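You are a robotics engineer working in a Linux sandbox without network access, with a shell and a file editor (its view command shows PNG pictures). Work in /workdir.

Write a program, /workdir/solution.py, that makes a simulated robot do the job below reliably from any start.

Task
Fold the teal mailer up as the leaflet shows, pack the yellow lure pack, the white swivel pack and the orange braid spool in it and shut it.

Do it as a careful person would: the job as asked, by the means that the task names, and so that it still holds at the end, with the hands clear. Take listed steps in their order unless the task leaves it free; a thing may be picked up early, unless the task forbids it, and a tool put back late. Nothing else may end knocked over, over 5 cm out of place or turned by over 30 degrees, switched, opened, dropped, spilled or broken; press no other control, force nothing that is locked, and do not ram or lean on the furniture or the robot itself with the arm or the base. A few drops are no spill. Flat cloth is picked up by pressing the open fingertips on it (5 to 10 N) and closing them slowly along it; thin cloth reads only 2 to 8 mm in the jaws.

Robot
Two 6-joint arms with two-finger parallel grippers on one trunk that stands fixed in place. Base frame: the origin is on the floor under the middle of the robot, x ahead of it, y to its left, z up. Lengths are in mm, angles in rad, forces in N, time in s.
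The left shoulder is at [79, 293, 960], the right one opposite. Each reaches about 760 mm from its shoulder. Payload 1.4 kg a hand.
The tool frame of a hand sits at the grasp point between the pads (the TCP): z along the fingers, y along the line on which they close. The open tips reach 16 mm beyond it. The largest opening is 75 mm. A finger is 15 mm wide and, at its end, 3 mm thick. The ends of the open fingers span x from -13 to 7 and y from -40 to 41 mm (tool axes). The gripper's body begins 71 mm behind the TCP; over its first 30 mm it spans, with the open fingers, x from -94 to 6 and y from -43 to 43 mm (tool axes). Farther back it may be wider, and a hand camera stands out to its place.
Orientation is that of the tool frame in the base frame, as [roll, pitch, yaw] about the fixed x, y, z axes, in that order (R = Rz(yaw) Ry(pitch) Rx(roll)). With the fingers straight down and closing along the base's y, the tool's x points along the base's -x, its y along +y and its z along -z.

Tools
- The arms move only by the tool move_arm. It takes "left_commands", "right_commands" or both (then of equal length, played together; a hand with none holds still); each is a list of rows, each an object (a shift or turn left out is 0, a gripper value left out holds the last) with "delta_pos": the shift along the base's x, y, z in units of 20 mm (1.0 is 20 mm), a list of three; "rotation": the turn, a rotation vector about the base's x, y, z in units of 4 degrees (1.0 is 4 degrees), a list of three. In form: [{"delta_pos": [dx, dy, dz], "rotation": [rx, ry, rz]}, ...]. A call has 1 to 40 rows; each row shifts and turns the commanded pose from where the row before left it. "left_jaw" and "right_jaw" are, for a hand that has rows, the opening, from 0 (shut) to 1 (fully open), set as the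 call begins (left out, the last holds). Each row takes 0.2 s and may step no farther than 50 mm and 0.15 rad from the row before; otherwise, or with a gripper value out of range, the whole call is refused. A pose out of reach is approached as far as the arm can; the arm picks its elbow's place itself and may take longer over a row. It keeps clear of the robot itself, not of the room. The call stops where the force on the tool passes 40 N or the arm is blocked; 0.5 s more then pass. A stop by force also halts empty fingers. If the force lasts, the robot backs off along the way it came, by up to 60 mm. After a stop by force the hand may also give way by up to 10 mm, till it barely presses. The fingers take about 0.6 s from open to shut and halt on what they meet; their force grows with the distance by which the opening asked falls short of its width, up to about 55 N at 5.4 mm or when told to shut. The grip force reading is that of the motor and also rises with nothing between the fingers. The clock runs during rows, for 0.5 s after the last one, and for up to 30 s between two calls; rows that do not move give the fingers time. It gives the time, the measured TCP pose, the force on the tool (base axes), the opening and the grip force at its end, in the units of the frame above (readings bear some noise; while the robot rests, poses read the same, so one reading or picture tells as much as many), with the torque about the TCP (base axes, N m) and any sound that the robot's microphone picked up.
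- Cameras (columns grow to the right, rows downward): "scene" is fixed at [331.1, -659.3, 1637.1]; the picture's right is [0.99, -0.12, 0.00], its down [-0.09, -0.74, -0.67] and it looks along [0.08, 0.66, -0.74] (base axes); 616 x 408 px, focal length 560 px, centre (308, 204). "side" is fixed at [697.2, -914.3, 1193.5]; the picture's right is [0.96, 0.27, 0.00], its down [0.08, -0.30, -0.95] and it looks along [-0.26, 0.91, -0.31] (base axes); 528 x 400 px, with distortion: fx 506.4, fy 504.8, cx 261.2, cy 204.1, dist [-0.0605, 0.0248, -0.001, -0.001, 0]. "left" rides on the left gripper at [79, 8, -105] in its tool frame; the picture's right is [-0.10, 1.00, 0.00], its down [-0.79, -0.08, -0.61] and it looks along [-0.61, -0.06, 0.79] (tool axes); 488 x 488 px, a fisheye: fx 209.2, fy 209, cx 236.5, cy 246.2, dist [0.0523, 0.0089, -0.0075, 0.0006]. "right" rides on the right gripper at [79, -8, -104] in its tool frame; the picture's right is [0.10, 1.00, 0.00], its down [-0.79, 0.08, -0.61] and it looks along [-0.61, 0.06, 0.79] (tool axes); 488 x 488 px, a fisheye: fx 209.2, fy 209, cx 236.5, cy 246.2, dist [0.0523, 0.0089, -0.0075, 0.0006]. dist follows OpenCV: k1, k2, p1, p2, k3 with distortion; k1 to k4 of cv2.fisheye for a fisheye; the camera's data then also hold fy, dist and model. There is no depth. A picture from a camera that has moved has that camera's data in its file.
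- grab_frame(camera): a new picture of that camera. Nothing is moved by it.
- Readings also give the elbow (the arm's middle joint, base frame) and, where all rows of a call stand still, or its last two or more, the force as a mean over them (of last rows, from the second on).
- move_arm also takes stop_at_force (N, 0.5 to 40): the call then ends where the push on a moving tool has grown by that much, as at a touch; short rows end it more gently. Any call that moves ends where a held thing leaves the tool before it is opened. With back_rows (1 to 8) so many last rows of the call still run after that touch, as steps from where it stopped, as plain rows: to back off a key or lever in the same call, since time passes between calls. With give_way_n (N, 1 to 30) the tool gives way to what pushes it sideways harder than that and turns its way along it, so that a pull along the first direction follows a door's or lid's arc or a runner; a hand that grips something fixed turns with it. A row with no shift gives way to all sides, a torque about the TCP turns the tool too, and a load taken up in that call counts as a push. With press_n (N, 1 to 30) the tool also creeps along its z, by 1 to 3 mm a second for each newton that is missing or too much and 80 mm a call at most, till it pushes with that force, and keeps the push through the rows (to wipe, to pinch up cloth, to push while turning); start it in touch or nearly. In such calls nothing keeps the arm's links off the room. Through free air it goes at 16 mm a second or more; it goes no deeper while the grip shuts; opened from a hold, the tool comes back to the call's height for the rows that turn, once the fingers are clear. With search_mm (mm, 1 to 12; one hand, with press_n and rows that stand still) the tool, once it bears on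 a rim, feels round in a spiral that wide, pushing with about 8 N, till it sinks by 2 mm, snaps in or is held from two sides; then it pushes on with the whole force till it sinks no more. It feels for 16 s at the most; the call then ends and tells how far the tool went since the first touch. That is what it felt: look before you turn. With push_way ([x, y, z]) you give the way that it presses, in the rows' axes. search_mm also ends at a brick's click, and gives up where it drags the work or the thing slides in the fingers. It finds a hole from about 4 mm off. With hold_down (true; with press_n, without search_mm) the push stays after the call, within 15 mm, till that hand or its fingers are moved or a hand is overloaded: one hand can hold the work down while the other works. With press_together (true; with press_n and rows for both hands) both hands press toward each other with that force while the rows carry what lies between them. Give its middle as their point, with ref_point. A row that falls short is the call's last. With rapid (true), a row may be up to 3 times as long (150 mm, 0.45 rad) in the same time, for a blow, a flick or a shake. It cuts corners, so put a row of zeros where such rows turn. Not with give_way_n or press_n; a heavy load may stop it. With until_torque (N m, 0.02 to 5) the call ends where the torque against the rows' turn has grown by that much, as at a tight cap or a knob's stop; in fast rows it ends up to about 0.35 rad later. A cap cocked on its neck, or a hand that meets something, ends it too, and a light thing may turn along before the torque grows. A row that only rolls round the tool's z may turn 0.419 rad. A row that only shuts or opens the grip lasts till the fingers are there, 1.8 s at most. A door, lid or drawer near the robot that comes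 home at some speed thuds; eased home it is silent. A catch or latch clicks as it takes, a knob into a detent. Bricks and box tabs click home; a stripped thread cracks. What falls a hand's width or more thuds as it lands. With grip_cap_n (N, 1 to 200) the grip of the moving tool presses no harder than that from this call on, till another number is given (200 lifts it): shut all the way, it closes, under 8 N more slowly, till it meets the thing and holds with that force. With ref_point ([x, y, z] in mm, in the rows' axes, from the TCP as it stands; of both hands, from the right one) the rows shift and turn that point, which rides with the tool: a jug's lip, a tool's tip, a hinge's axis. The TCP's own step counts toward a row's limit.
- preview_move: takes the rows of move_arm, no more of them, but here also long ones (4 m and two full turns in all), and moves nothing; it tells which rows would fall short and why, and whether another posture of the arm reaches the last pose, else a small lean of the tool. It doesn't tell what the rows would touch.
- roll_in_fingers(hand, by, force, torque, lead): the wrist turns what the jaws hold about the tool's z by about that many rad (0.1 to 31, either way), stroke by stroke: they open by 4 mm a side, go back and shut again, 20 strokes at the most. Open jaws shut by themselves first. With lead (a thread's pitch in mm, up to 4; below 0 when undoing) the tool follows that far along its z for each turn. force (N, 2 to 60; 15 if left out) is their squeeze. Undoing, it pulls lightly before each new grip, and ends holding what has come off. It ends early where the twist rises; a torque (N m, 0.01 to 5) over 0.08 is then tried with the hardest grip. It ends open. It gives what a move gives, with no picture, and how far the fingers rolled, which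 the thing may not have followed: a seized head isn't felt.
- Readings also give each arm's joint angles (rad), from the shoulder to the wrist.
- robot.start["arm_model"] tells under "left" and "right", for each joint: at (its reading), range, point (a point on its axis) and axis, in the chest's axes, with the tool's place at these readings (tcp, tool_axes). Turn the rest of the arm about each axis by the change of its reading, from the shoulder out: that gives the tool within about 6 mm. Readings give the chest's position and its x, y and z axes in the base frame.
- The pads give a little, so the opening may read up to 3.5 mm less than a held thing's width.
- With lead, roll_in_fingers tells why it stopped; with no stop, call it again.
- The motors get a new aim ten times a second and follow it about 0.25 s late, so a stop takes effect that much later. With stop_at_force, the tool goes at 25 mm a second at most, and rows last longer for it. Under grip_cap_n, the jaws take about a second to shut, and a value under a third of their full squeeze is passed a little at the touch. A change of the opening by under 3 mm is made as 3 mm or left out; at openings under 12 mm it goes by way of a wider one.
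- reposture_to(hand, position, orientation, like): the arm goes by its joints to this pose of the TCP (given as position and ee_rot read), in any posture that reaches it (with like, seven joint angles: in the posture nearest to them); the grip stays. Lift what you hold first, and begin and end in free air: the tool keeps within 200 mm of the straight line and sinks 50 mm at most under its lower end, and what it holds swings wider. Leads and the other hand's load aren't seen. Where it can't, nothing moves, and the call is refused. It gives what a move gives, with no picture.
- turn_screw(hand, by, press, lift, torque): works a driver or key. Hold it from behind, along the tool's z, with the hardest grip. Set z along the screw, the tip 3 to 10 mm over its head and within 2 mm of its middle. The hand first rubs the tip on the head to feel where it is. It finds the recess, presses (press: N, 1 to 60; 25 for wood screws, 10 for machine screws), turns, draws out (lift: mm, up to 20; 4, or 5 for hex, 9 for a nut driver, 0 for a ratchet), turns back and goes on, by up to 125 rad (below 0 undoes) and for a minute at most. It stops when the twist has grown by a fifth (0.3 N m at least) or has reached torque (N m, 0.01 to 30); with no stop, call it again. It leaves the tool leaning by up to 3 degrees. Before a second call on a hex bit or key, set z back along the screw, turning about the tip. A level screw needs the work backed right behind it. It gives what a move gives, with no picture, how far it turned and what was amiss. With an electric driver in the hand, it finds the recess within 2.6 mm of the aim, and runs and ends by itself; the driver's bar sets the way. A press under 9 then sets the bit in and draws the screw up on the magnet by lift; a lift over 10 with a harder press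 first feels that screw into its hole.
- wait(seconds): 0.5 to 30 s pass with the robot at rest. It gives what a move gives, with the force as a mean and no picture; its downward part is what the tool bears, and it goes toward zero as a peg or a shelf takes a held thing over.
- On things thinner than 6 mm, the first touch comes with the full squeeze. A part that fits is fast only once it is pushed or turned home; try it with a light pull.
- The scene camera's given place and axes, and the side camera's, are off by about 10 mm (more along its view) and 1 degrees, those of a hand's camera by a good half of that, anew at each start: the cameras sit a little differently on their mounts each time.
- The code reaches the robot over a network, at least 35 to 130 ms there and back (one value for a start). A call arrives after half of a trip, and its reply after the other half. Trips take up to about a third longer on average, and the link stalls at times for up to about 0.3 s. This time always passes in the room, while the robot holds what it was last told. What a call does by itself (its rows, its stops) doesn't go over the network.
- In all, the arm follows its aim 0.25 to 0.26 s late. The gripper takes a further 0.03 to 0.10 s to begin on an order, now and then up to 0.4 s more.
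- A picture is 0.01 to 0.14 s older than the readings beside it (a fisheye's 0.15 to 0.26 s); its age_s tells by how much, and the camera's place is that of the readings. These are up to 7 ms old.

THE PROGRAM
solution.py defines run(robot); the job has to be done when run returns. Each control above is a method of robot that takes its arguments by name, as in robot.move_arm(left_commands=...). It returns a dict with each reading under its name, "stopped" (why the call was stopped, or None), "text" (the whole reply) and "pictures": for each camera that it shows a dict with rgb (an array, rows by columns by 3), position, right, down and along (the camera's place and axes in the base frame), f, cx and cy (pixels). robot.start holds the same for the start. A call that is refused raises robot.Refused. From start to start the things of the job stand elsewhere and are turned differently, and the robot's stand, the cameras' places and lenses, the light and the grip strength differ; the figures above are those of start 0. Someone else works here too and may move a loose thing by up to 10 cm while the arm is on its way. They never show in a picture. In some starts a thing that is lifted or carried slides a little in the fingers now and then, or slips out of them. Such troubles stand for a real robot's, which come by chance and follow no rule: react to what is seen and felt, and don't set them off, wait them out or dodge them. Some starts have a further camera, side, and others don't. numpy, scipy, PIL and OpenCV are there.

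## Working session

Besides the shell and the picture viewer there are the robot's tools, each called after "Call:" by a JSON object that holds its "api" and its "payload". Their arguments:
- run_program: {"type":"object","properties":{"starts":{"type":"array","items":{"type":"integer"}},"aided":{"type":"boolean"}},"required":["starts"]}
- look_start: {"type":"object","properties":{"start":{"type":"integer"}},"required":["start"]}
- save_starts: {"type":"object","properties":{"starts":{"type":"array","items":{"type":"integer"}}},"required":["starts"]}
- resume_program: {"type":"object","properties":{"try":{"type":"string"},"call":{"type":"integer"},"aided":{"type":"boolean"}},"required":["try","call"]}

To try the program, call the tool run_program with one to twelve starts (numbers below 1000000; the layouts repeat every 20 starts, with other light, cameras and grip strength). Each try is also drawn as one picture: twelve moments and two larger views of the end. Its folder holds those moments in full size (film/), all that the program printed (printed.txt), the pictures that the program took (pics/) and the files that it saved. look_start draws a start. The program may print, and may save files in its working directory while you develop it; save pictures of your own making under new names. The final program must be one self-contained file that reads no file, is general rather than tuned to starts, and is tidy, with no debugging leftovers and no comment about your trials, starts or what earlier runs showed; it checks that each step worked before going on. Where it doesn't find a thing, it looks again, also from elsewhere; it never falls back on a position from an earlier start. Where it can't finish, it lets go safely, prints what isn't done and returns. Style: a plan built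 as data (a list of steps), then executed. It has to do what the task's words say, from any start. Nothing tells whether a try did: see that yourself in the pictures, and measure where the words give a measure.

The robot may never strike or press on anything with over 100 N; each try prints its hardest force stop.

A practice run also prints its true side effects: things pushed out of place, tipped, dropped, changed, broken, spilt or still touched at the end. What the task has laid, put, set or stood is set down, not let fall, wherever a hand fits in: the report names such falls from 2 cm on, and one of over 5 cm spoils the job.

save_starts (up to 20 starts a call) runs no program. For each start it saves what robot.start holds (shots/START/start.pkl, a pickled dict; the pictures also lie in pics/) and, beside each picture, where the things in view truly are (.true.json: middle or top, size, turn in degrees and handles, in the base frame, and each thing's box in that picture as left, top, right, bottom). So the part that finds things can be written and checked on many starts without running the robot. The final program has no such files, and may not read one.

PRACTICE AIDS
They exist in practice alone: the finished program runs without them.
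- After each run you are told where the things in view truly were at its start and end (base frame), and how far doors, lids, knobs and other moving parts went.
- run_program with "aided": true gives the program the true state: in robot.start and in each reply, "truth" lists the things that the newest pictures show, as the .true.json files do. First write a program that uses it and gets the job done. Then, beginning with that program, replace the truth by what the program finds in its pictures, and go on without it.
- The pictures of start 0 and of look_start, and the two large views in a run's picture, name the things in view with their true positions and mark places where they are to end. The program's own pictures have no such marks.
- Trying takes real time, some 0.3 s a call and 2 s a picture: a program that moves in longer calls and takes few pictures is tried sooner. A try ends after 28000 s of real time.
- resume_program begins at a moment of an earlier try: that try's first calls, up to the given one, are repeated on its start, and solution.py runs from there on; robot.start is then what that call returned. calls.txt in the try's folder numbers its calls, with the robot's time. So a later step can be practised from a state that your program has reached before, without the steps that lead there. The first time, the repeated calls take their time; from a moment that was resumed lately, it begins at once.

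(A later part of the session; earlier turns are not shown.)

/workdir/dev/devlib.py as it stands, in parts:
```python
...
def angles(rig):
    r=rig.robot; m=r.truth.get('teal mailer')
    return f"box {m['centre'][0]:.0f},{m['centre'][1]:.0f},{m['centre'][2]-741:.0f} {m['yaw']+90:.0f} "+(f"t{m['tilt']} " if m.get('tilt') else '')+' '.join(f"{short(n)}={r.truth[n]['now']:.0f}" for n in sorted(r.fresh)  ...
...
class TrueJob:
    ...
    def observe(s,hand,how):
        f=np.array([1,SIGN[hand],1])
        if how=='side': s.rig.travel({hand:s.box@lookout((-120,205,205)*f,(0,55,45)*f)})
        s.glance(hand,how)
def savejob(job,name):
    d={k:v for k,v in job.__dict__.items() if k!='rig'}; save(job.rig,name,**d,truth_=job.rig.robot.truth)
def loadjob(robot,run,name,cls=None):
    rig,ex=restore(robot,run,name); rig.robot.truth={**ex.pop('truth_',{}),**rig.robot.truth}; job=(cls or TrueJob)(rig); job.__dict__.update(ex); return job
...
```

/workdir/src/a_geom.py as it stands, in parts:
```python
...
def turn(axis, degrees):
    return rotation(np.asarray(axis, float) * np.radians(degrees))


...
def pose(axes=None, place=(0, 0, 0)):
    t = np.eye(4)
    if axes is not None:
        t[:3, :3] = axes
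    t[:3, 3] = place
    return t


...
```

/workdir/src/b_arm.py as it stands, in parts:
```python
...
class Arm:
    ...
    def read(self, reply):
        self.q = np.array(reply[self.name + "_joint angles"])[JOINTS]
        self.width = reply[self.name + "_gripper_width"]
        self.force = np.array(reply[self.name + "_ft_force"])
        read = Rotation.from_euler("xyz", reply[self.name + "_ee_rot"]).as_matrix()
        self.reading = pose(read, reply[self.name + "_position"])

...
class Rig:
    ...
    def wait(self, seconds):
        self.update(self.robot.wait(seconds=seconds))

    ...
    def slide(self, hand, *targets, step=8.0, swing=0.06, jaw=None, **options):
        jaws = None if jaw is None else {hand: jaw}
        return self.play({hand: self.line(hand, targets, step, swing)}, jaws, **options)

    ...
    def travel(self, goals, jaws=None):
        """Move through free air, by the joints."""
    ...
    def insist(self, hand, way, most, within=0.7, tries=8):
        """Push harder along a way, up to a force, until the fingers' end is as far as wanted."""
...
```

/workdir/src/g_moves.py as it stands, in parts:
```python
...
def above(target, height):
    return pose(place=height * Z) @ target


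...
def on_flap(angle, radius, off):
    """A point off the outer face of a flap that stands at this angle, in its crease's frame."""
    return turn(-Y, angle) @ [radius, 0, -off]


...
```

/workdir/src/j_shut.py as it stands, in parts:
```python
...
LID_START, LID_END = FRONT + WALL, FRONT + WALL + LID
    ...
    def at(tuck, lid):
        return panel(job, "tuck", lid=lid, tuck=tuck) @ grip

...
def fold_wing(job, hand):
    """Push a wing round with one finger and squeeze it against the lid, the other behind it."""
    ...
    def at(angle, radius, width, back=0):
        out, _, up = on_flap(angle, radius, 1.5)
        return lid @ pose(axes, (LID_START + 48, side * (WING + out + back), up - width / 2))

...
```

```bash
cd /workdir; cat src/i_pack.py src/j_shut.py dev/devlib.py solution.py
```

```text
from h_steps import *
# ---------------------------------------------------------------- steps: packing

ITEMS = {"yellow lure pack": (105, 36, 20), "white swivel pack": (56, 40, 18), "orange braid spool": (54, 54, 18)}
# Where each thing is set down on the mailer's floor: u, v, the way the hand's camera faces
# and how far the hand leans clear of the lid.
BERTHS = {"yellow lure pack": (17, -5, -90, 15), "white swivel pack": (-14, -34, 180, 0),
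          "orange braid spool": (-15, 33, 180, 0)}
LEAN = 25


def grip_on(thing, height, camera_heading):
    """The hand on a thing's two faces, leaning toward its camera, tips just over the ground."""
    place = thing[:3, 3] - (height / 2 - 5) * Z
    return finger(place, camera_heading, 90 - LEAN, heading(camera_heading))


def pick_up(job, name):
    rig, (length, width, height) = job.rig, ITEMS[name]
    thing = job.find(name)
    across = width if length > OPENING else length
    facing = yaw_of(thing) + (0 if across == width else 90)
    liked = BERTHS[name][2]
    facing = liked if length == width else liked + wrap(2 * (facing - liked)) / 2
    grip = grip_on(thing, height, facing)
    rig.travel({"right": above(grip, 70)}, {"right": min(across + 18, OPENING)})
    rig.slide("right", above(grip, 25))
    rig.settle("right")
    rig.slide("right", grip)
    rig.settle("right")
    rig.hold("right", rows=8, jaws={"right": 0}, grip_cap_n=25)
    rig.log(name, rig.robot.last['right_grasp_force'], hands=["right"])
    job.held = inverse(rig.arms["right"].tip()) @ pose(turn(Z, facing), thing[:3, 3])
    rig.laden = True
    rig.slide("right", above(grip, 75))
    job.check_grip(name)


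def set_in(job, name):
    rig, (u, v, facing, tilt), (_, width, height) = job.rig, BERTHS[name], ITEMS[name]
    rise = (CARD + height * np.cos(np.radians(tilt)) + width * np.sin(np.radians(tilt))) / 2

    def hand(clear, u=u, v=v):
        return job.box @ pose(turn(Y, -tilt) @ turn(Z, facing), (u, v, rise + clear)) @ inverse(job.held)

    rig.slide("right", hand(78, u - 15, -205), hand(78, u - 15), step=15)
    job.glance("right")
    job.check_grip(name)
    rig.slide("right", hand(66))
    rig.settle("right")
    rig.slide("right", hand(25))
    rig.settle("right")
    rig.slide("right", hand(4))
    rig.push["right"] = -2 * Z
    rig.slide("right", hand(0))
    rig.hold("right", rows=2)
    rig.log('set', hands=["right"]); job.check_grip(name)
    rig.laden, rig.push["right"] = False, np.zeros(3)
    rig.hold("right")
    rig.hold("right", rows=3, jaws={"right": rig.arms["right"].width + 7}, grip_cap_n=200)
    rig.slide("right", behind(rig.aim("right"), 18), hand(75))
    job.find(name)


def leave_box(job):
    rig = job.rig
    u, v, z = apply(inverse(job.box), rig.aim("right")[:3, 3])
    rig.slide("right", *(pose(place=job.box[:3, :3] @ shift) @ rig.aim("right")
                         for shift in ((-25 - u, 0, 5), (-25 - u, -190 - v, 20))), step=20)


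def push_back(job, name):
    """Slide a thing toward the back wall with the shut fingers, clear of the tuck's way."""
    rig, (_, width, _) = job.rig, ITEMS[name]
    u, v, _ = apply(inverse(job.box), job.find(name)[:3, 3])

    def at(u, z):
        return job.box @ pose(turn(Y, -15) @ turn(X, 20) @ aim(-Z, -Y), (u, v, z))

    rig.hold("right", rows=3, jaws={"right": 0})
    rig.slide("right", at(u - width / 2 - 14, 70), at(u - width / 2 - 12, 9), step=10)
    rig.settle("right", 1.5)
    rig.slide("right", at(FRONT - CARD / 2 - width - 2, 9), step=3)
    rig.insist("right", job.box[:3, 0], 1.0)
    rig.log('pushed', hands=["right"])
    rig.push["right"] = np.zeros(3)
    rig.slide("right", at(0, 12), at(-5, 75), step=10)
    job.find(name)
from i_pack import *
# ---------------------------------------------------------------- steps: the lid

LID_STATIONS = {"left": station(410, 85, 15), "right": station(405, 105)}
LID_START, LID_END = FRONT + WALL, FRONT + WALL + LID


def panel(job, name, **angles):
    """A panel's frame, with some creases at other angles than they have now."""
    return job.box @ panel_poses({**job.angles, **angles})[name]


def fold_tuck(job):
    """Pinch the tuck flap and turn it past square, the lid leaning back to meet it."""
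    rig, hand, slant = job.rig, "right", np.radians(50)
    hold_for(job, hand, LID_STATIONS[hand])
    grip = pose(aim(-np.cos(slant) * X + np.sin(slant) * Y, -Y), (LID_END + 22, -35, 0))

    def at(tuck, lid):
        return panel(job, "tuck", lid=lid, tuck=tuck) @ grip

    start = job.angles["tuck"], job.angles["lid"]
    rig.travel({hand: behind(at(*start), 75)}, {hand: 36})
    rig.slide(hand, behind(at(*start), 55))
    rig.settle(hand, 1.5)
    rig.slide(hand, at(*start))
    rig.hold(hand, rows=4, jaws={hand: 0})
    rig.log('pinched', hands=[hand])
    rig.slide(hand, *(at(*a) for a in arc(start, (108, -22))))
    rig.wait(12)
    rig.log('twisted', hands=[hand])
    rig.slide(hand, *(at(*a) for a in arc((108, -22), (62, start[1]))))
    rig.hold(hand, rows=3, jaws={hand: 30})
    rig.slide(hand, behind(at(62, start[1]), 70), step=12)
    job.observe(hand, "side")


def fold_wing(job, hand):
    """Push a wing round with one finger and squeeze it against the lid, the other behind it."""
    rig, side, wing = job.rig, SIGN[hand], f"{hand} wing"
    hold_for(job, hand, LID_STATIONS[hand])
    lid = panel(job, "lid")
    axes = aim(-side * Y - 0.22 * X, -X)

    def at(angle, radius, width, back=0):
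        out, _, up = on_flap(angle, radius, 1.5)
        return lid @ pose(axes, (LID_START + 48, side * (WING + out + back), up - width / 2))

    start = min(job.angles[wing], 20) - 25
    rig.travel({hand: above(at(start, 36, 0, 45), 30)}, {hand: 0})
    rig.slide(hand, at(start, 36, 0, 25), at(start, 36, 0), step=12)
    for angle, width, force in ((15, 0, 0.8), (45, 0, 1.2), (70, 20, 1.5), (85, 50, 1.8), (105, 48, 2),
                                (122, 38, 2.2), (136, 29, 2), (149, 22, 1.5), (162, 14, 1)):
        rig.push[hand] = force * lid[:3, :3] @ turn(side * X, min(angle, 110)) @ Z
        rig.slide(hand, at(angle, 36, width), step=5, jaw=width)
        rig.log(angle, hands=[hand])
    rig.wait(12)
    rig.log('held', hands=[hand])
    rig.push[hand] = np.zeros(3)
    for angle, width in ((136, 29), (105, 48), (75, 50)):
        rig.slide(hand, at(angle, 36, width), jaw=width)
    rig.slide(hand, above(at(75, 36, 50, 60), 25), step=15)
    job.observe(hand, "side")


def bear_on_rim(job, hand):
    """Hold the mailer down by a side wall's top, clear of the lid."""
    rig, side = job.rig, SIGN[hand]
    let_go(job)
    rim = job.box @ finger((0, side * 93, WALL + 4), side * 90, 40, side * Y - Z)
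    rig.travel({hand: pose(place=job.box[:3, :3] @ (0, side * 30, 30)) @ rim}, {hand: 56})
    job.glance(hand)
    rim = job.box @ finger((0, side * 93, WALL + 4), side * 90, 40, side * Y - Z)
    rig.slide(hand, above(rim, 10))
    rig.settle(hand)
    press(rig, hand, rim, 10)


def lower_lid(job, hand):
    """Push the lid most of the way down, so that it comes to rest half shut."""
    rig, side = job.rig, SIGN[hand]

    def at(angle):
        place = apply(panel(job, "lid", lid=angle), (LID_START + 78, side * 35, -5))
        return pose(job.box[:3, :3] @ turn(-side * X, 60 - 0.3 * angle) @ aim(-Z, side * Y), place)

    start = job.angles["lid"] - 14
    rig.travel({hand: behind(at(start), 110)}, {hand: 0})
    rig.slide(hand, at(start), step=12)
    for angle, in arc((start + 20,), (72,)):
        rig.push[hand] = 1.2 * panel(job, "lid", lid=angle)[:3, 2]
        rig.slide(hand, at(angle))
        rig.log(round(angle), hands=[hand])
    rig.wait(10)
    rig.log('held', hands=[hand])
    rig.push[hand] = np.zeros(3)
    rig.slide(hand, at(55), at(35), at(22), behind(at(22), 40))
    job.glance(hand)


def tuck_in(job, hand):
    """Straddle the edge between lid and tuck, squeeze the tuck in and bring it down behind
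    the front wall."""
    rig, side, radius, slant = job.rig, SIGN[hand], 30, 25

    def span(tuck):
        return 2 * radius * np.cos(np.radians(tuck / 2)) + 3 * np.sin(np.radians(tuck / 2))

    def at(lid, tuck):
        lean = job.box[:3, :3] @ turn(-Y, max(lid + tuck / 2 - 90, -5))
        touch = apply(panel(job, "tuck", lid=lid, tuck=tuck), (LID_END + radius, 0, -CARD / 2))
        return pose(lean @ turn(-side * X, slant) @ aim(-Z, side * Y), touch + lean @ (span(tuck) / 2, 0, 2.3))

    lid, tuck = job.angles["lid"], job.angles["tuck"]
    rig.travel({hand: above(at(lid, tuck), 35)}, {hand: span(tuck)})
    rig.slide(hand, above(at(lid, tuck), 10))
    rig.settle(hand)
    job.glance(hand)
    rig.slide(hand, at(lid, tuck), at(54, tuck), step=4)
    rig.log('on', hands=[hand])
    force = 0.5
    for goal in np.linspace(tuck, 112, 6)[1:]:
        way = panel(job, "tuck", lid=54, tuck=goal)[:3, 2]
        rig.push[hand] = way * force
        rig.slide(hand, at(54, goal), step=3, jaw=span(goal))
        short = rig.insist(hand, way, 5, within=1.5, tries=3)
        force = max(rig.push[hand] @ way + 0.2 * min(short, 0), 0)
        rig.log(round(goal), round(force, 1), hands=[hand])
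    job.glance(hand)
    for lid in (60, 65, 70):
        rig.slide(hand, at(lid, 112), step=3)
        rig.log('down', lid, hands=[hand])
    job.glance(hand)

    def on_lid(lid, lean, width):
        axes = job.box[:3, :3] @ turn(-Y, lean)
        touch = apply(panel(job, "lid", lid=lid), (LID_END - radius, 0, -CARD / 2))
        return pose(axes @ turn(-side * X, slant) @ aim(-Z, side * Y), touch + axes @ (-width / 2, 0, 2.3))

    rig.push[hand] = -1.5 * Z
    rig.slide(hand, on_lid(72, 10, span(112)), on_lid(76, -5, span(112)), step=3)
    rig.log('let', hands=[hand])
    rig.push[hand] = -3 * Z
    rig.slide(hand, on_lid(91, -8, span(112)), step=3)
    rig.insist(hand, -Z, 8)
    rig.log('shut', hands=[hand])
    rig.wait(15)
    let_up(rig, hand, 40)
    job.glance(hand)
import sys, pickle, os, glob
sys.path.insert(0,'/workdir/src')
from j_shut import *
np.set_printoptions(precision=1,suppress=True,linewidth=200)
class Spy:
    "counts calls, keeps the last truth"
    def __init__(s,robot,n=0): s._r=robot; s.n=n; s.start=robot.start; s.Refused=robot.Refused; s.truth={}; s.fresh=[]; s._t(robot.start)
    def _t(s,r):
        s.fresh=[t['name'].replace('teal mailer ','') for t in r.get('truth',[])]
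        for t in r.get('truth',[]): s.truth[t['name'].replace('teal mailer ','')]=t
    def __getattr__(s,k):
        if k.startswith('_'): raise AttributeError(k)
        def f(**kw):
            s.n+=1; r=getattr(s._r,k)(**kw); s._t(r); s.last=r
            for l in r.get('text','').split('\n'):
                if any(w in l.lower() for w in('sound','click','heard','thud','microphone')): print('SOUND',s.n,r.get('heard'))
            return r
        return f
def save(rig,name,**extra):
    rob=rig.robot; rig.robot=None; sv=rig.__dict__.pop('survey_views',None)
    pickle.dump((rig,rob.n,extra),open(f'ck_{name}.pkl','wb')); rig.robot=rob
    print('CHECKPOINT',name,'call',rob.n)
def restore(robot,run,name):
    rig,n,extra=pickle.load(open(glob.glob(f'/workdir/runs/{run:03d}_*/ck_{name}.pkl')[0],'rb'))
    for a in rig.arms.values(): a.__dict__.setdefault('bend',np.zeros(6))
    rig.__dict__.setdefault('laden',False); rig.__dict__.setdefault('heard','')
    rig.robot=Spy(robot,n); return rig,extra
SHORT={'front wall':'F','back wall':'B','lid':'lid','tuck flap':'tuck'}
def short(n): return SHORT.get(n) or ''.join(w[0] for w in n.split()).upper()
def changed(r,n):
    d=r.__dict__.setdefault('shown',{}); v=r.truth[n]['now']
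    if abs(v-d.get(n,0))>1.2: d[n]=v; return True
def angles(rig):
    r=rig.robot; m=r.truth.get('teal mailer')
    return f"box {m['centre'][0]:.0f},{m['centre'][1]:.0f},{m['centre'][2]-741:.0f} {m['yaw']+90:.0f} "+(f"t{m['tilt']} " if m.get('tilt') else '')+' '.join(f"{short(n)}={r.truth[n]['now']:.0f}" for n in sorted(r.fresh) if 'now' in r.truth[n] and changed(r,n))
def keep(view,name):
    pickle.dump({k:v for k,v in view.__dict__.items() if k not in('tealness','teal_level')},open(name+'.view','wb'))
def loadview(path):
    d=pickle.load(open(path,'rb')); v=View.__new__(View); v.__dict__.update(d)
    red,green,blue=cv2.split(v.rgb.astype(np.float32)); v.tealness=(green+blue-2*red)/(red+green+blue+30); v.teal_level=green+blue-red
    return v

LONG={'front':'front wall','back':'back wall','lid':'lid','tuck':'tuck flap'}
for _s in HANDS:
    for _a,_b in (('front ear','front ear'),('back ear','back ear'),('outer','outer wall'),('rim','wall top'),('inner','inner wall'),('wing','lid wing')): LONG[f'{_s} {_a}']=f'{_s} {_b}'
def true_box(rig):
    m=rig.robot.truth['teal mailer']; return pose(turn(Z,m['yaw']+90),[*m['centre'][:2],741.5])
def true_angles(rig): return {k:rig.robot.truth[v]['now'] for k,v in LONG.items() if v in rig.robot.truth}

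def _log(rig,*a,hands=None):
    if not getattr(rig,'verbose',True): return
    B=true_box(rig); out=[]
    for h in ('left',) if hands is None else hands:
        A=rig.arms[h]; out.append(f"{h[0]} {i3(apply(inverse(B),A.tip()[:3,3]))} m {i3(B[:3,:3].T@rig.miss(h))} w{A.width:.0f} f {i3(B[:3,:3].T@A.force)}")
    print(*a,*out,angles(rig))
Rig.log=_log
def i3(v): return ','.join(str(int(round(x))) for x in v)
import traceback
_play=Rig.play
def _logged(rig,paths,jaws=None,**o):
    st=[f"{f.name}:{f.lineno}" for f in traceback.extract_stack()[:-1] if f.name not in('slide','hold','<module>') and ('workdir' in f.filename or 'solution' in f.filename)]
    if 'teal mailer' in getattr(rig.robot,'truth',{}):
        rec=dict(n=rig.robot.n,where=' '.join(st[-3:]),paths={h:[rig.arms[h].wanted]+list(p) for h,p in paths.items()},q={h:a.q for h,a in rig.arms.items()},
             w={h:(jaws or {}).get(h,a.width) for h,a in rig.arms.items()},B=true_box(rig),A={**getattr(rig,'known',{}),**true_angles(rig)})
        rig.known=rec['A']
        if not os.path.exists('arms.pkl'): pickle.dump(rig.arms,open('arms.pkl','wb'))
        pickle.dump(rec,open('paths.pkl','ab'))
    return _play(rig,paths,jaws,**o)
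Rig.play=_logged

def lookout(c,t):
    ax=aim(np.subtract(t,c),-Z); return pose(ax,c-ax@[79,0,-120])
class TrueJob:
    def __init__(s,rig): s.rig=rig; s.box=None; s.angles={n:0. for n in PANELS if n!='floor'}; s.holder=None; s.locked=False
    def glance(s,hand,tag='glance'):
        rig=s.rig; v=rig.look(hand); prior=(s.box,dict(s.angles)); s.box=true_box(rig); s.angles.update(true_angles(rig))
        v.truth=dict(box=s.box,angles=dict(s.angles),fresh=list(rig.robot.fresh),all=dict(rig.robot.truth),prior=prior,tag=tag,holder=s.holder,where=[f.name for f in traceback.extract_stack()[-4:-1]],
                     arms={h:(a.q.copy(),a.width) for h,a in rig.arms.items()})
        keep(v,f'v{rig.robot.n:04d}'); rig.log(tag,hands=[]); return v
    def survey_blank(s):
        s.rig.travel({'left':OVERVIEWS[0]},{'left':OPENING}); s.glance('left','blank')
    def observe(s,hand,how):
        f=np.array([1,SIGN[hand],1])
        if how=='side': s.rig.travel({hand:s.box@lookout((-120,205,205)*f,(0,55,45)*f)})
        s.glance(hand,how)
def savejob(job,name):
    d={k:v for k,v in job.__dict__.items() if k!='rig'}; save(job.rig,name,**d,truth_=job.rig.robot.truth)
def loadjob(robot,run,name,cls=None):
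    rig,ex=restore(robot,run,name); rig.robot.truth={**ex.pop('truth_',{}),**rig.robot.truth}; job=(cls or TrueJob)(rig); job.__dict__.update(ex); return job
def true_item(rig,name):
    m=rig.robot.truth[name]; return pose(turn(Z,m['yaw']),m['centre'])
def _snap(s,hand,tag):
    return s.glance(hand,tag)
def _find(s,name):
    s.glance('right','find'); m=s.rig.robot.truth[name]; t=true_item(s.rig,name)
    print('  ',name.split()[1],name in s.rig.robot.fresh,i3(apply(inverse(s.box),t[:3,3])),round(m['yaw']-yaw_of(s.box)),'tilt',m['tilt']); return t
def _check(s,name): _find(s,name)
TrueJob.find=_find; TrueJob.check_grip=_check
import sys; sys.path.insert(0,'/workdir/dev')
from devlib import *
def run(robot):
    job=loadjob(robot,52,'packed'); rig=job.rig
    fold_tuck(job); savejob(job,'tuck')
    fold_wing(job,'right'); fold_wing(job,'left'); savejob(job,'wings')
```

```bash
cd /workdir; cat src/c_blank.py src/d_calib.py; cat dev/clear.py dev/shape.py dev/mont.py; cat runs/053_start8/printed.txt
```

```text
from b_arm import *
# ---------------------------------------------------------------- the mailer
# Mailer frame: origin in the middle of the floor panel, at the card's mid-plane;
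# u toward the lid, v to the left, z up. Outlines are those of the flat blank.

CARD = 2.9
FRONT, SIDE, WALL = 54.0, 93.2, 58.0
EAR, WING, LID = 89.8, 82.0, 104.0


def mirrored(half):
    return half + [(u, -v) for u, v in half[::-1]]


def make_panels():
    """name: (parent, point on the crease, crease axis, outline)"""
    top, lid_end = FRONT + WALL, FRONT + WALL + LID
    panels = {
        "floor": (None, None, None, mirrored([(-FRONT, SIDE), (FRONT, SIDE)])),
        "front": ("floor", (-FRONT, 0), Y, mirrored(
            [(-102, 0.1), (-105, 7.5), (-top, 10.5), (-top, EAR), (-FRONT, EAR)])),
        "back": ("floor", (FRONT, 0), -Y, mirrored([(FRONT, EAR), (top, EAR)])),
        "lid": ("back", (top, 0), -Y, mirrored([(top, WING), (lid_end, WING)])),
        "tuck": ("lid", (lid_end, 0), -Y, mirrored(
            [(lid_end, 77), (252, 77), (263, 72), (267.5, 61)])),
    }
    ear = [(57, EAR), (57.5, 137), (60, 140), (94.5, 140), (108, 116), (109.5, EAR)]
    sides = {
        "front ear": ("front", EAR, [(-u, v) for u, v in ear]),
        "back ear": ("back", EAR, ear),
        "outer": ("floor", SIDE, [(-55.3, SIDE), (-55.3, 151.3), (55.3, 151.3), (55.3, SIDE)]),
        "rim": ("outer", 151.3, [(-51, 151.3), (-50.8, 158), (50.8, 158), (51, 151.3)]),
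        "inner": ("rim", 158, [(-50.8, 158), (-48.7, 214.5), (48.7, 214.5), (50.8, 158)]),
        "wing": ("lid", WING, [(114, WING), (115, 90), (119, 99), (126, 108), (134, 116),
                               (145, 123.5), (158, 130.7), (192, 130.7), (208.7, WING)]),
    }
    for side, sign in (("left", 1), ("right", -1)):
        for name, (parent, v, outline) in sides.items():
            parent = f"{side} {parent}" if parent in sides else parent
            panels[f"{side} {name}"] = (parent, (0, sign * v), sign * X,
                                        [(a, sign * b) for a, b in outline])
    return panels


PANELS = make_panels()
SLOTS = [[(a * 17, b * 84.5), (a * 40, b * 84.5), (a * 40, b * 89.3), (a * 17, b * 89.3)]
         for a in (1, -1) for b in (1, -1)]


def panel_poses(angles):
    """Where each panel lies in the mailer's frame, given the creases' angles in degrees."""
    poses = {}
    for name, (parent, point, axis, _) in PANELS.items():
        poses[name] = np.eye(4) if parent is None else poses[parent] @ about(
            (*point, 0), turn(axis, angles.get(name, 0.0)))
    return poses


def blank_mask(cell, size, yaw=0.0):
    """The flat blank as a square image about its origin."""
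    mask = np.zeros((size, size), np.uint8)
    for *_, outline in PANELS.values():
        corners = np.array(outline) @ turn(Z, yaw)[:2, :2].T / cell + size // 2
        cv2.fillPoly(mask, [np.round(corners * 16).astype(np.int32)], 1, shift=4)
    return mask


def blank_edges():
    """Points along the flat blank's outline and their outward normals."""
    mask = blank_mask(0.5, 1200)
    points, normals = [], []
    for *_, outline in PANELS.values():
        corners = np.array(outline, float)
        for a, b in zip(corners, np.roll(corners, -1, 0)):
            length = np.linalg.norm(b - a)
            along = (b - a) / length
            for p in a + np.arange(3, length - 2, 4)[:, None] * along:
                for n in (along[::-1] * [1, -1], along[::-1] * [-1, 1]):
                    col, row = np.round((p + np.arange(2, 10)[:, None] * n) / 0.5 + 600).astype(int).T
                    on_tab = abs(p[1]) > 210 and 17 < abs(p[0]) < 41
                    if not mask[row, col].any() and not on_tab:
                        points.append([*p, CARD / 2])
                        normals.append([*n, 0])
    return np.array(points), np.array(normals)


BLANK_POINTS, BLANK_NORMALS = blank_edges()
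TABLE = 740.0                           # nominal height of the table top
TABLE_AREA = (100, -350), (800, 600)


def find_blank(view):
    """Rough pose of the flat blank and the share of it that was seen."""
    cell, size = 5.0, 113
    low, high = np.subtract(TABLE_AREA[0], 280), np.add(TABLE_AREA[1], 280)
    teal, seen = view.from_above(view.tealness, low, high, TABLE + CARD, cell)
    votes = np.where(teal > 0.22, 1.0, np.where(teal < -0.12, -1.0, 0.0)).astype(np.float32) * seen
    best = (0.0, None)
    for yaw in range(-180, 180, 4):
        mask = blank_mask(cell, size, yaw)
        kernel = 2.0 * mask - cv2.dilate(mask, np.ones((7, 7), np.uint8))
        scores = cv2.matchTemplate(votes, kernel.astype(np.float32), cv2.TM_CCORR)
        _, score, _, at = cv2.minMaxLoc(scores)
        if score / mask.sum() > best[0]:
            place = low + (np.array(at) + size // 2) * cell
            best = score / mask.sum(), pose(turn(Z, yaw), [*place, TABLE + CARD / 2])
    return best[1], best[0]


def edge_normals(view, camera, points, outward):
    """Pixels of outline points, and the outline's outward direction there."""
    px = view.project(points, camera)
    along = view.project(points + np.cross(Z, outward), camera) - px
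    normal = along[:, ::-1] * [1, -1] / (np.linalg.norm(along, axis=1, keepdims=True) + 1e-9)
    sign = np.sign(((view.project(points + outward, camera) - px) * normal).sum(1))
    return px, normal * sign[:, None]


def fit_blank(view, camera, reaches=(24, 12, 6, 3, 2)):
    """The camera's pose in the flat blank's frame, from the outline; None if it is not found."""
    for reach in reaches:
        px, normal = edge_normals(view, camera, BLANK_POINTS, BLANK_NORMALS)
        shifts = np.arange(-reach, reach + 0.01, 0.25 if reach < 5 else 1.0)
        line = px[:, None] + normal[:, None] * shifts[:, None]
        out = normal[:, None]
        rise = sample(view.teal_level, line - out) - sample(view.teal_level, line + out)
        rise *= (sample(view.tealness, line - 2 * out) > 0.15) & view.inside(line)
        rise *= sample(view.tealness, line + 2.5 * out) < -0.08
        ok = rise.max(1) > 25
        if ok.sum() < 90:
            return None
        peak = np.maximum(rise[ok] - 0.7 * rise[ok].max(1, keepdims=True), 0)
        peak *= np.abs(shifts - shifts[rise[ok].argmax(1)][:, None]) < 2
        found = px[ok] + normal[ok] * ((peak * shifts).sum(1) / peak.sum(1))[:, None]

        def misses(x):
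            moved = view.project(BLANK_POINTS[ok], camera @ small_pose(x))
            return ((moved - found) * normal[ok]).sum(1)

        fit = least_squares(misses, np.zeros(6), loss="cauchy", f_scale=max(0.4, reach / 6),
                            x_scale=[1, 1, 1, 0.01, 0.01, 0.01])
        camera = camera @ small_pose(fit.x)
    good = np.abs(fit.fun) < 0.8
    return camera if good.sum() > 90 and good.mean() > 0.75 else None


def finger_tips(views):
    """Pixels of the two open fingertips, from pictures with changing backgrounds."""
    stack = np.array([v.rgb for v in views], np.float32)
    colour = stack.max(-1) - stack.min(-1)
    ground = np.sort(colour + 0.5 * stack.mean(-1), axis=0)[len(views) // 2:].mean(0)
    tips = []
    for guess in views[0].project(apply(views[0].hands[views[0].name][0], TIP_MARKS)):
        x0, y0 = np.round(guess).astype(int) - [22, 22]
        patch = cv2.resize(ground[y0:y0 + 56, x0:x0 + 45], None, fx=4, fy=4, interpolation=cv2.INTER_CUBIC)
        dark = patch < (np.percentile(patch, 3) + np.percentile(patch, 60)) / 2
        count, labels, stats, _ = cv2.connectedComponentsWithStats(dark.astype(np.uint8))
        rows, cols = np.nonzero(labels == 1 + stats[1:, cv2.CC_STAT_AREA].argmax())
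        end = rows < rows.min() + 12
        tips.append((np.array([cols[end].mean(), rows[end].mean()]) - 1.5) / 4 + [x0, y0])
    return np.array(tips)


TIP_MARKS = np.array([[6.5, -38.5, -3.6], [6.5, 38.5, -3.6]])
from c_blank import *
# ---------------------------------------------------------------- calibration

PARK = {"left": pose(aim(-Z, -X), (290, 430, 930)), "right": pose(aim(-Z, -X), (290, -330, 930))}
OVERVIEWS = [pose(aim(-Z, -X), p) for p in ((390, 150, 900), (350, 0, 900), (350, 300, 900))]
SURVEY_PICTURES = 16
# How far joint zeros, the camera's mount and the arm's stand are apt to be off.
ARM_SPREAD = np.array([0.01] * 3 + [0.03, 0.03, 0.08] + [7] * 3 + [0.008] * 3 + [4] * 3 + [0.01] * 3)
POSE_NOISE = np.array([0.5] * 3 + [0.0018] * 3)
HAND_CORNERS = np.array([[0, 40, 0], [0, -40, 0], [-110, 60, -80], [-110, -60, -80], [95, 0, -120]])


def survey_postures(arm, blank, view):
    """Postures over the blank that see it well and together pin down every unknown."""
    low, high = np.array([[-50, -130, 80, -50, -45, -100], [130, 150, 130, 15, 45, 100]], float)
    if arm.name == "right":
        low[1], high[1] = -200, 40
    found = []
    for *shift, outward, sideways, roll in low + (high - low) * qmc.Halton(6, scramble=False).random(300):
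        place = blank[:3, 3] + shift
        dx, dy = place[:2] - arm.points[0, :2]
        target = pose(turn(Z, np.degrees(np.arctan2(dy, dx))) @ turn(Y, outward) @ turn(X, sideways)
                      @ turn(Z, roll) @ aim(-Z, -X), place)
        px = view.project(apply(blank, BLANK_POINTS), arm.camera(target))
        corners = apply(target, HAND_CORNERS)
        if ((view.inside(px) & (px[:, 1] < 270)).mean() < 0.6 or corners[:, 2].min() < TABLE + 55
                or corners[:, 0].min() < 210 or corners[:, 0].max() > 610):
            continue
        q = arm.solve(target, arm.seed(target), 0.15)
        if q is not None and q[2] < 2.2:
            tip, jac = arm.jacobian(q)
            rigid = np.block([[np.eye(3), -skew(tip[:3, 3] - arm.points[0])], [np.zeros((3, 3)), np.eye(3)]])
            rows = np.hstack([jac, np.kron(np.eye(2), tip[:3, :3]), rigid]) * ARM_SPREAD / POSE_NOISE[:, None]
            found.append((q, rows.T @ rows))
    known, chosen = np.eye(len(ARM_SPREAD)), []
    for _ in range(min(SURVEY_PICTURES, len(found))):
        q, gain = found.pop(int(np.argmax([np.linalg.slogdet(known + g)[1] for _, g in found])))
        known += gain
        chosen.append(q)
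    tour = [arm.wanted]
    while chosen:
        tour.append(chosen.pop(int(np.argmin([np.linalg.norm(q - tour[-1]) for q in chosen]))))
    return tour[1:]


def survey(rig, hand, blank):
    """Pictures of the flat blank from postures that exercise every joint."""
    arm, views = rig.arms[hand], []
    for q in survey_postures(arm, blank, rig.look(hand)):
        path = rig.swing(hand, q)
        if min(apply(arm.tip(w), HAND_CORNERS)[:, 2].min() for w in path) > TABLE + 45:
            if rig.play({hand: path + [q] * 2}, {hand: OPENING}):
                views.append(rig.look(hand))
    rig.travel({hand: PARK[hand]})
    return views


def sight_blank(view):
    rough, share = find_blank(view)
    return fit_blank(view, inverse(rough) @ view.pose) if share > 0.3 else None


def solve_calibration(rig, views, blank):
    """Learn the arms' unknowns; returns the blank's pose and each picture's miss in mm."""
    sights = {h: [(v, sight_blank(v)) for v in views[h]] for h in HANDS}
    sights = {h: [(v.joints, camera) for v, camera in s if camera is not None] for h, s in sights.items()}
    if min(len(s) for s in sights.values()) < 8:
        return blank, None
    tips = {h: finger_tips(views[h]) for h in HANDS}

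    def pose_misses(hand, x, frame):
        arm = rig.arms[hand]
        arm.offsets, arm.mount = x[:6], small_pose(x[6:12])
        arm.stand = pose(place=x[12:15]) @ about(arm.points[0], rotation(x[15:]))
        back = inverse(arm.camera(np.eye(4)))
        return np.array([gap(arm.stand @ arm.chain(q + arm.offsets)[0] @ pose(place=TIP), frame @ camera @ back)
                         for q, camera in sights[hand]])

    def unpack(x):
        frame = pose(place=[x[36], x[37], 0]) @ blank @ pose(turn(Z, x[38]))
        return frame, {h: pose_misses(h, x[18 * i:18 * i + 18], frame) for i, h in enumerate(HANDS)}

    def misses(scaled):
        found = unpack(scaled * spread)[1]
        parts = [scaled]
        for h, arm in rig.arms.items():
            parts.append((found[h] / POSE_NOISE * weights[h][:, None]).ravel())
            parts.append((views[h][0].project(TIP_MARKS, arm.camera(np.eye(4))) - tips[h]).ravel() / 0.3)
        return np.concatenate(parts)

    spread = np.r_[ARM_SPREAD, ARM_SPREAD, 50, 50, 10]
    scaled = np.zeros(len(spread))
    weights = {h: np.ones(len(sights[h])) for h in HANDS}
    for _ in range(6):
        now = misses(scaled)
        slopes = np.array([(misses(scaled + 1e-4 * e) - now) / 1e-4 for e in np.eye(len(scaled))])
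        scaled = scaled - np.linalg.lstsq(slopes.T, now, rcond=None)[0]
        frame, found = unpack(scaled * spread)
        weights = {h: 1 / np.sqrt(1 + ((f / POSE_NOISE) ** 2).mean(1) / 6) for h, f in found.items()}
    return frame, {h: np.linalg.norm(f[:, :3], axis=1) for h, f in found.items()}


def calibrate(rig):
    """Find the blank and use it as a target to learn how arms and cameras truly stand."""
    rig.travel({"right": PARK["right"]}, {"right": OPENING})
    for overview in OVERVIEWS * 2:
        rig.travel({"left": overview}, {"left": OPENING})
        blank, share = find_blank(rig.look("left"))
        if share < 0.5:
            continue
        views = {h: survey(rig, h, blank) for h in HANDS}
        blank, errors = solve_calibration(rig, views, blank)
        print(blank[:3, 3].round(1), round(yaw_of(blank), 2), errors and {h: (len(e), e.mean().round(2), e.max().round(2)) for h, e in errors.items()})
        rig.survey_views = views
        if errors and all(np.sort(e)[-2] < 2.0 for e in errors.values()):
            for name in rig.fixed:
                view = rig.look(name)
                camera = sight_blank(view)
                if camera is not None:
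                    rig.fixed[name] = blank @ camera @ inverse(view.given)
            return blank
    raise Trouble("the flat mailer was not found")
"clear.py RUN [first last]: close approaches on each logged path"
import sys; sys.path.insert(0,'/workdir/dev')
from shape import *
d=sorted(glob.glob(f'/workdir/runs/{int(sys.argv[1]):03d}_*'))[0]; lo,hi=(map(int,sys.argv[2:4]) if len(sys.argv)>3 else (0,1e9))
near=float(os.environ.get('NEAR',12)); only=os.environ.get('ONLY','')
arms=pickle.load(open(d+'/arms.pkl','rb')); f=open(d+'/paths.pkl','rb')
NAMES=(['fing']*4+['bar'])*2+['body','wrist','bracket','cam','j5','j45','j4','fore','upper']
cache={}
def clouds(arm,q,w):
    k=(arm.name,round(w/4))
    if k not in cache: cache[k]=[cloud([p],6) for p in hand_parts(w,arm.name)]
    t=arm.tip(q); P=[apply(t,c) for c in cache[k]]+[cloud([p],14) for p in arm_parts(arm,q,w)[len(cache[k]):]]
    return np.vstack(P),np.concatenate([[n]*len(p) for n,p in zip(NAMES,P)])
while True:
    try: r=pickle.load(f)
    except EOFError: break
    if not lo<=r['n']<=hi or only not in r['where']: continue
    bp={n:cloud([p],4) for n,p in box_parts(r['B'],r['A']).items() if p[:,2].max()>746}
    tr=cKDTree(np.vstack(list(bp.values()))) if bp else None; nm=np.concatenate([[n]*len(p) for n,p in bp.items()]) if bp else None
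    out={}
    def note(k,v,i):
        if v<near and v<out.get(k,(99,))[0]: out[k]=(v,i)
    for h,p in r['paths'].items():
        if np.abs(p[-1]-p[0]).max()<1e-6 and len(p)<4: continue
        o='left' if h=='right' else 'right'; oc=cKDTree(clouds(arms[o],r['q'][o],r['w'][o])[0])
        for i,q in enumerate(p):
            c,parts=clouds(arms[h],q,r['w'][h]); i=f'{i}/{len(p)-1}'
            if tr:
                dd,j=tr.query(c,distance_upper_bound=near)
                for k in np.nonzero(dd<near)[0]: note(f'{h[0]}.{parts[k]}-{nm[j[k]]}',dd[k],i)
            dd=oc.query(c,distance_upper_bound=near)[0]; note(f'{h[0]}.{parts[dd.argmin()]}-OTHER',dd.min(),i)
            k=c[:,2].argmin()
            if parts[k]!='fing': note(f'{h[0]}.{parts[k]}-TABLE',c[k,2]-740,i)
            for n,a,b in (('PLAT',[-150,-400,800],[150,400,890]),('BOARD',[300,-290,700],[530,-110,772]),('LEAF',[640,-200,700],[900,600,1000])):
                cc=c[parts!='upper']; note(f'{h[0]}-{n}',np.linalg.norm(np.maximum(np.maximum(cc-b,a-cc),0),axis=1).min(),i)
    if out: print(r['n'],r['where'],'|',' '.join(f'{k}={v:.0f}@{i}' for k,(v,i) in out.items()))
from devlib import *
from scipy.spatial import ConvexHull
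def box(x,y,z): return np.array([[a,b,c] for a in x for b in y for c in z],float)
def cyl(a,b,r,n=10):
    a,b=np.array(a,float),np.array(b,float); d=unit(b-a); e=unit(np.cross(d,[.3,.5,.8])); f=np.cross(d,e)
    ring=np.array([np.cos(t)*e+np.sin(t)*f for t in np.arange(n)*2*np.pi/n])*r
    return np.r_[a+ring,b+ring]
SEC=[(0,-5.5,2.5),(-20,-25,6),(-30,-34,9),(-47,-50,15),(-70,-90,25)]
def hand_parts(w,hand):
    P=[]
    for s in (1,-1):
        for (z0,x0,t0),(z1,x1,t1) in zip(SEC,SEC[1:]):
            P.append(np.r_[box((x0,6),(s*w/2,s*(w/2+t0)),(z0,)),box((x1,6),(s*w/2,s*(w/2+t1)),(z1,))])
        P.append(box((-105,6),(s*w/2,s*(w/2+25)),(-70,-86)))
    P.append(box((-94,6),(-43,43),(-86,-106)))
    P.append(cyl((-44,0,-106),(-44,0,-212),31))
    sy=8 if hand=='left' else -8
    P.append(box((-14,80),(-6,10) if hand=='left' else (-10,6),(-126,-138))); P.append(box((70,102),(sy-14,sy+14),(-114,-144)))
    return P
def arm_parts(arm,q,w):
    t=arm.tip(q); P=[apply(t,p) for p in hand_parts(w,arm.name)]
    _,p,ax=arm.chain(q+arm.offsets); p=apply(arm.stand,p)
    c5=apply(t,[-44,0,-182])
    P.append(cyl(c5+ax[4]*-88,c5+ax[4]*35,32) if (p[4]-c5)@ax[4]<0 else cyl(c5+ax[4]*88,c5-ax[4]*35,32))
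    P.append(cyl(p[4],p[3],35)); P.append(cyl(p[3]-ax[3]*38,p[3]+ax[3]*38,34))
    P.append(cyl(p[3],p[2]+unit(np.cross(ax[2],p[3]-p[2]))*0,32)); P.append(cyl(p[2],p[1],36))
    return P
def draw(im,view,parts,col,s=1):
    for p in parts:
        px=view.project(p)*s; cv2.polylines(im,[cv2.convexHull(np.round(px*4).astype(np.int32))],True,col,1,cv2.LINE_AA,2)

from scipy.spatial import cKDTree
def cloud(parts,d=4):
    out=[]
    for p in parts:
        h=ConvexHull(p)
        for a,b,c in p[h.simplices]:
            n=int(max(np.linalg.norm(b-a),np.linalg.norm(c-a))/d)+1
            i,j=np.meshgrid(range(n+1),range(n+1)); k=i+j<=n
            out.append(a+np.outer(i[k],b-a)/n+np.outer(j[k],c-a)/n)
    out=np.vstack(out); return out[np.unique(np.round(out/(d*.6)).astype(int),axis=0,return_index=True)[1]]
def box_parts(B,ang):
    P=panel_poses(ang)
    return {n:apply(B@P[n],[(u,v,z) for u,v in PANELS[n][3] for z in (-1.45,1.45)]) for n in PANELS}
def report(arms,poses,B,ang,label='',near=12,img=None):
    "poses: hand -> (pose,width)"
    C={}; txt=label+':'; allp={}
    for h,(t,w) in poses.items():
        q=arms[h].reach(t)
        if q is None: txt+=f' {h} UNREACHABLE'; parts=[apply(t,p) for p in hand_parts(w,h)]
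        else:
            parts=arm_parts(arms[h],q,w); lim=np.minimum(q-arms[h].limits[:,0],arms[h].limits[:,1]-q); txt+=f' {h[0]}[j{lim.argmin()} {lim.min():.2f} el {q[2]:.1f}]'
        allp[h]=parts; c=C[h]=cloud(parts[:-1]); body=c[np.linalg.norm(c-t[:3,3],axis=1)>(22+w/2)]
        plat=np.linalg.norm(np.maximum(np.maximum(c-[150,400,890],[-150,-400,800]-c),0),axis=1).min()
        board=np.linalg.norm(np.maximum(np.maximum(c-[560,-78,772],[270,-300,700]-c),0),axis=1).min()
        txt+=f' tab {body[:,2].min()-740:.0f}'+(f' PLAT {plat:.0f}' if plat<70 else '')+(f' BOARD {board:.0f}' if board<25 else '')+(f' XMAX {c[:,0].max():.0f}' if c[:,0].max()>630 else '')
        tr=cKDTree(body)
        for n,p in box_parts(B,ang).items():
            d=tr.query(cloud([p]))[0].min()
            if d<near and p[:,2].max()>746: txt+=f' {n}={d:.0f}'
        txt+=' |'
    if len(C)==2: txt+=f' hands {cKDTree(C["left"]).query(C["right"])[0].min():.0f}'
    print(txt)
    if img is not None:
        row=[]
        for ax in ((-Y,X),(-Y,Z),(X,Z)):
            im=np.full((300,400,3),255,np.uint8); c=B[:3,3]+[0,0,120]
            def px(p): return np.round(np.c_[(p-c)@ax[0],-(p-c)@ax[1]]*.6+[200,150]).astype(np.int32)
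            for p in box_parts(B,ang).values(): cv2.polylines(im,[cv2.convexHull(px(p))],True,(140,140,0),1,cv2.LINE_AA)
            for h in allp:
                for p in allp[h]: cv2.polylines(im,[cv2.convexHull(px(p))],True,(0,0,200) if h=='left' else (200,0,0),1,cv2.LINE_AA)
            cv2.putText(im,label,(2,12),0,.45,(0,0,0)); row.append(im)
        img.append(np.hstack(row))
def arms8():
    rig=pickle.load(open(glob.glob('/workdir/runs/007_*/ck_cal.pkl')[0],'rb'))[0]
    for a in rig.arms.values(): a.bend=np.zeros(6)
    return rig.arms
def lean(az,e): return -(np.cos(np.radians(e))*heading(az)+np.sin(np.radians(e))*Z)
import sys
from PIL import Image, ImageDraw
def mont(files,out,cols=3,scale=1.0,crop=None):
    ims=[]
    for f in files:
        im=Image.open(f).convert('RGB')
        if crop: im=im.crop(crop)
        if scale!=1: im=im.resize((int(im.width*scale),int(im.height*scale)),Image.LANCZOS)
        d=ImageDraw.Draw(im); d.rectangle((0,0,130,11),fill=(0,0,0)); d.text((1,0),f.split('/')[-1][:-4],fill=(255,255,0))
        ims.append(im)
    w=max(i.width for i in ims);h=max(i.height for i in ims)
    rows=(len(ims)+cols-1)//cols
    W=Image.new('RGB',(w*min(cols,len(ims)),h*rows))
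    for k,im in enumerate(ims): W.paste(im,((k%cols)*w,(k//cols)*h))
    W.save(out)
if __name__=='__main__':
    import argparse
    a=argparse.ArgumentParser(); a.add_argument('f',nargs='+'); a.add_argument('-o',default='/workdir/tmp/a.png'); a.add_argument('-c',type=int,default=3); a.add_argument('-s',type=float,default=1); a.add_argument('-k',default=None)
    a=a.parse_args(); mont(a.f,a.o,a.c,a.s,tuple(map(int,a.k.split(','))) if a.k else None)
glance box 408,104,0 2 B=89 F=90 LIW=89 LOW=90 LWT=90 lid=-10 RFE=90 RIW=87 RWT=92 tuck=16
side box 408,104,1 2 t1 
pinched r 69,-34,181 m -3,2,-1 w2 f -2,-1,1 box 408,104,1 2 t1 
twisted r 71,-35,159 m -2,1,2 w2 f -3,-4,3 box 409,104,0 2 B=88 lid=-17 tuck=104
side box 409,104,1 2 B=90 lid=-9 tuck=61
CHECKPOINT tuck call 683
side box 409,104,1 2 
15 r 53,-117,106 m -2,2,0 w0 f 3,1,-2 box 409,104,2 2 t2 B=91 lid=-7 RLW=8 ROW=90
45 r 46,-113,108 m 6,-3,-1 w0 f 5,-2,-2 box 408,104,3 2 t3 F=91 lid=-4 RLW=13
70 r 55,-102,111 m 11,-7,2 w20 f 0,-3,1 box 407,103,3 1 t3 lid=-2 RLW=20
85 r 67,-88,113 m 11,-2,6 w50 f -1,-2,1 box 407,103,3 1 t3 lid=8 RLW=11
105 r 68,-81,114 m 13,-7,6 w50 f 0,-5,1 box 407,104,3 1 t3 RLW=13
122 r 63,-67,114 m 11,-2,6 w38 f -1,-3,2 box 408,104,3 1 t3 RLW=16
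136 r 62,-58,114 m 9,-1,6 w29 f -1,-3,1 box 408,104,3 1 t3 RLW=18
149 r 63,-53,113 m 7,-1,6 w22 f -1,-3,2 box 408,104,3 1 t2 lid=6
162 r 66,-49,113 m 6,0,6 w14 f -1,-1,1 box 407,104,3 1 t2 lid=5 RLW=12
held r 66,-48,113 m 6,1,6 w14 f -1,-2,1 box 407,104,2 1 t2 
side box 405,102,1 0 t1 F=90 lid=1 RLW=7
glance box 407,86,0 16 lid=-1
side box 404,85,1 16 
15 l 46,116,105 m 1,0,-1 w0 f 3,0,-1 box 404,85,1 16 t1 LLW=8 lid=3
45 l 37,110,108 m 7,1,1 w0 f 4,2,0 box 404,85,2 16 t2 F=91 LLW=14 lid=7
70 l 40,99,106 m 6,3,0 w20 f 4,3,-1 box 403,85,2 17 t2 LLW=40
85 l 48,90,106 m 4,3,0 w50 f -1,4,0 box 404,85,2 16 t2 LLW=73
105 l 50,79,108 m 7,3,1 w50 f 2,4,1 box 405,85,2 16 t2 LLW=106 lid=5
122 l 45,68,107 m 5,1,1 w38 f 0,3,1 box 406,84,1 15 t1 F=90 LLW=126 lid=1
136 l 40,60,106 m 0,0,-1 w29 f 0,2,0 box 406,84,1 15 LLW=133
149 l 45,54,108 m 2,-1,1 w22 f -2,2,0 box 406,84,1 15 LLW=148 lid=-1
162 l 49,51,108 m 3,0,1 w15 f -2,1,2 box 406,84,1 15 LLW=160
held l 50,50,107 m 3,-1,0 w12 f -1,1,1 box 406,84,0 15 LLW=164
side box 406,84,1 15 LLW=98
CHECKPOINT wings call 740
```

```bash
cd /workdir; python - <<'E'
s=open('src/j_shut.py').read()
a=s.index("    def at(angle, radius, width, back=0):"); b=s.index("def bear_on_rim")
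s=s[:a]+'''    def at(angle, width, back=0):
        out, _, up = on_flap(angle, 36, 1.5)
        give = 9 * np.cos(np.radians(angle)) if 0 < angle < 90 else 0
        return lid @ pose(axes, (LID_START + 52, side * (WING + out + back), up + give - width / 2))

    start = min(job.angles[wing], 20) - 25
    rig.travel({hand: above(at(start, 0, 45), 30)}, {hand: 0})
    rig.slide(hand, at(start, 0, 25), at(start, 0), step=12)
    for angle, width in ((12, 0), (28, 0), (45, 0), (62, 0), (78, 0), (86, 22), (90, 50), (105, 48),
                         (122, 38), (136, 29), (149, 22), (162, 14)):
        way = lid[:3, :3] @ turn(side * X, min(angle, 110)) @ Z
        rig.push[hand] = np.interp(angle, (120, 162), (2.2, 1)) * way
        rig.slide(hand, at(angle, width), step=5, jaw=width)
        if angle < 80:
            rig.insist(hand, way, 4, within=2.0, tries=3)
        rig.log(angle, hands=[hand])
    rig.wait(12)
    rig.log('held', hands=[hand])
    rig.push[hand] = np.zeros(3)
    for angle, width in ((136, 29), (105, 48), (75, 50)):
        rig.slide(hand, at(angle, width), jaw=width)
    rig.slide(hand, above(at(75, 50, 60), 25), step=15)
    job.observe(hand, "side")


'''+s[b:]
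open('src/j_shut.py','w').write(s)
E
cat > solution.py <<'E'
import sys; sys.path.insert(0,'/workdir/dev')
from devlib import *
def run(robot):
    job=loadjob(robot,53,'tuck'); rig=job.rig
    fold_wing(job,'right'); fold_wing(job,'left'); savejob(job,'wings')
E
cat tmp/pk.py
```

```text
import sys; sys.path.insert(0,'/workdir/dev')
from shape import *
import io,contextlib,re
arms=arms8()
BUILT={'front':89,'back':89,'lid':-10,'tuck':62,**{f'{h} {e}':90 for h in HANDS for e in('front ear','back ear','outer','rim','inner')}}
def rep(*a,**k):
    f=io.StringIO()
    with contextlib.redirect_stdout(f): report(*a,**k)
    print(re.sub(r'\| [lr]\[j[0-9] [0-9. el]*\] tab 5[012] front=0[^|]*','',f.getvalue()),end='')
for st in ((405,105),(410,85,15)):
 B=station(*st)
 for hand in HANDS:
  side=SIGN[hand]; o=OTHER[hand]; s=SIGN[o]; t=np.radians(28)
  hold=B@panel_poses(BUILT)['front']@pose(aim(np.cos(t)*X-s*np.sin(t)*Y,s*Y),(-FRONT-33,s*55,0))
  for el,h in ((15,50),):
   for a,d,w in ((-15,58,0),(-15,36,0),(50,36,0),(95,36,50),(120,36,38),(160,36,13)):
    ang={**BUILT,f'{hand} wing':max(a,0),f'{o} wing':95 if hand=='left' else 0}
    out,_,up=on_flap(a,d,1.5); e=np.radians(el)
    p=B@panel_poses(ang)['lid']@pose(aim(-side*np.cos(e)*Y-np.sin(e)*X,-X),(112+h,side*(WING+out),up-w/2))
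    rep(arms,{hand:(p,w),o:(hold,3)},B,ang,f'{hand} {el} {a}')
 print('close')
 for hand in ('right',):
  side=SIGN[hand]; o=OTHER[hand]; s=SIGN[o]
  hold=B@finger((0,s*92,61),s*90,45,s*Y-Z)
  for sl in (32,):
   for L,T in ((43,61),(50,85),(55,110),(70,110)):
    ang={**BUILT,'lid':L,'tuck':T,'left wing':95,'right wing':95}
    r=30; half=np.radians(90-T/2); w=2*(r*np.sin(half)+1.5*np.cos(half))
    F=B@panel_poses(ang)['lid']@pose(turn(-Y,T/2),(216,0,0))
    p=F@pose(turn(-side*X,-sl)@aim(Z,side*Y),(0,0,r*np.cos(half)))
    rep(arms,{hand:(p,w),o:(hold,60)},B,ang,f'{hand} {sl} {L} {T} w{w:.0f}')
```

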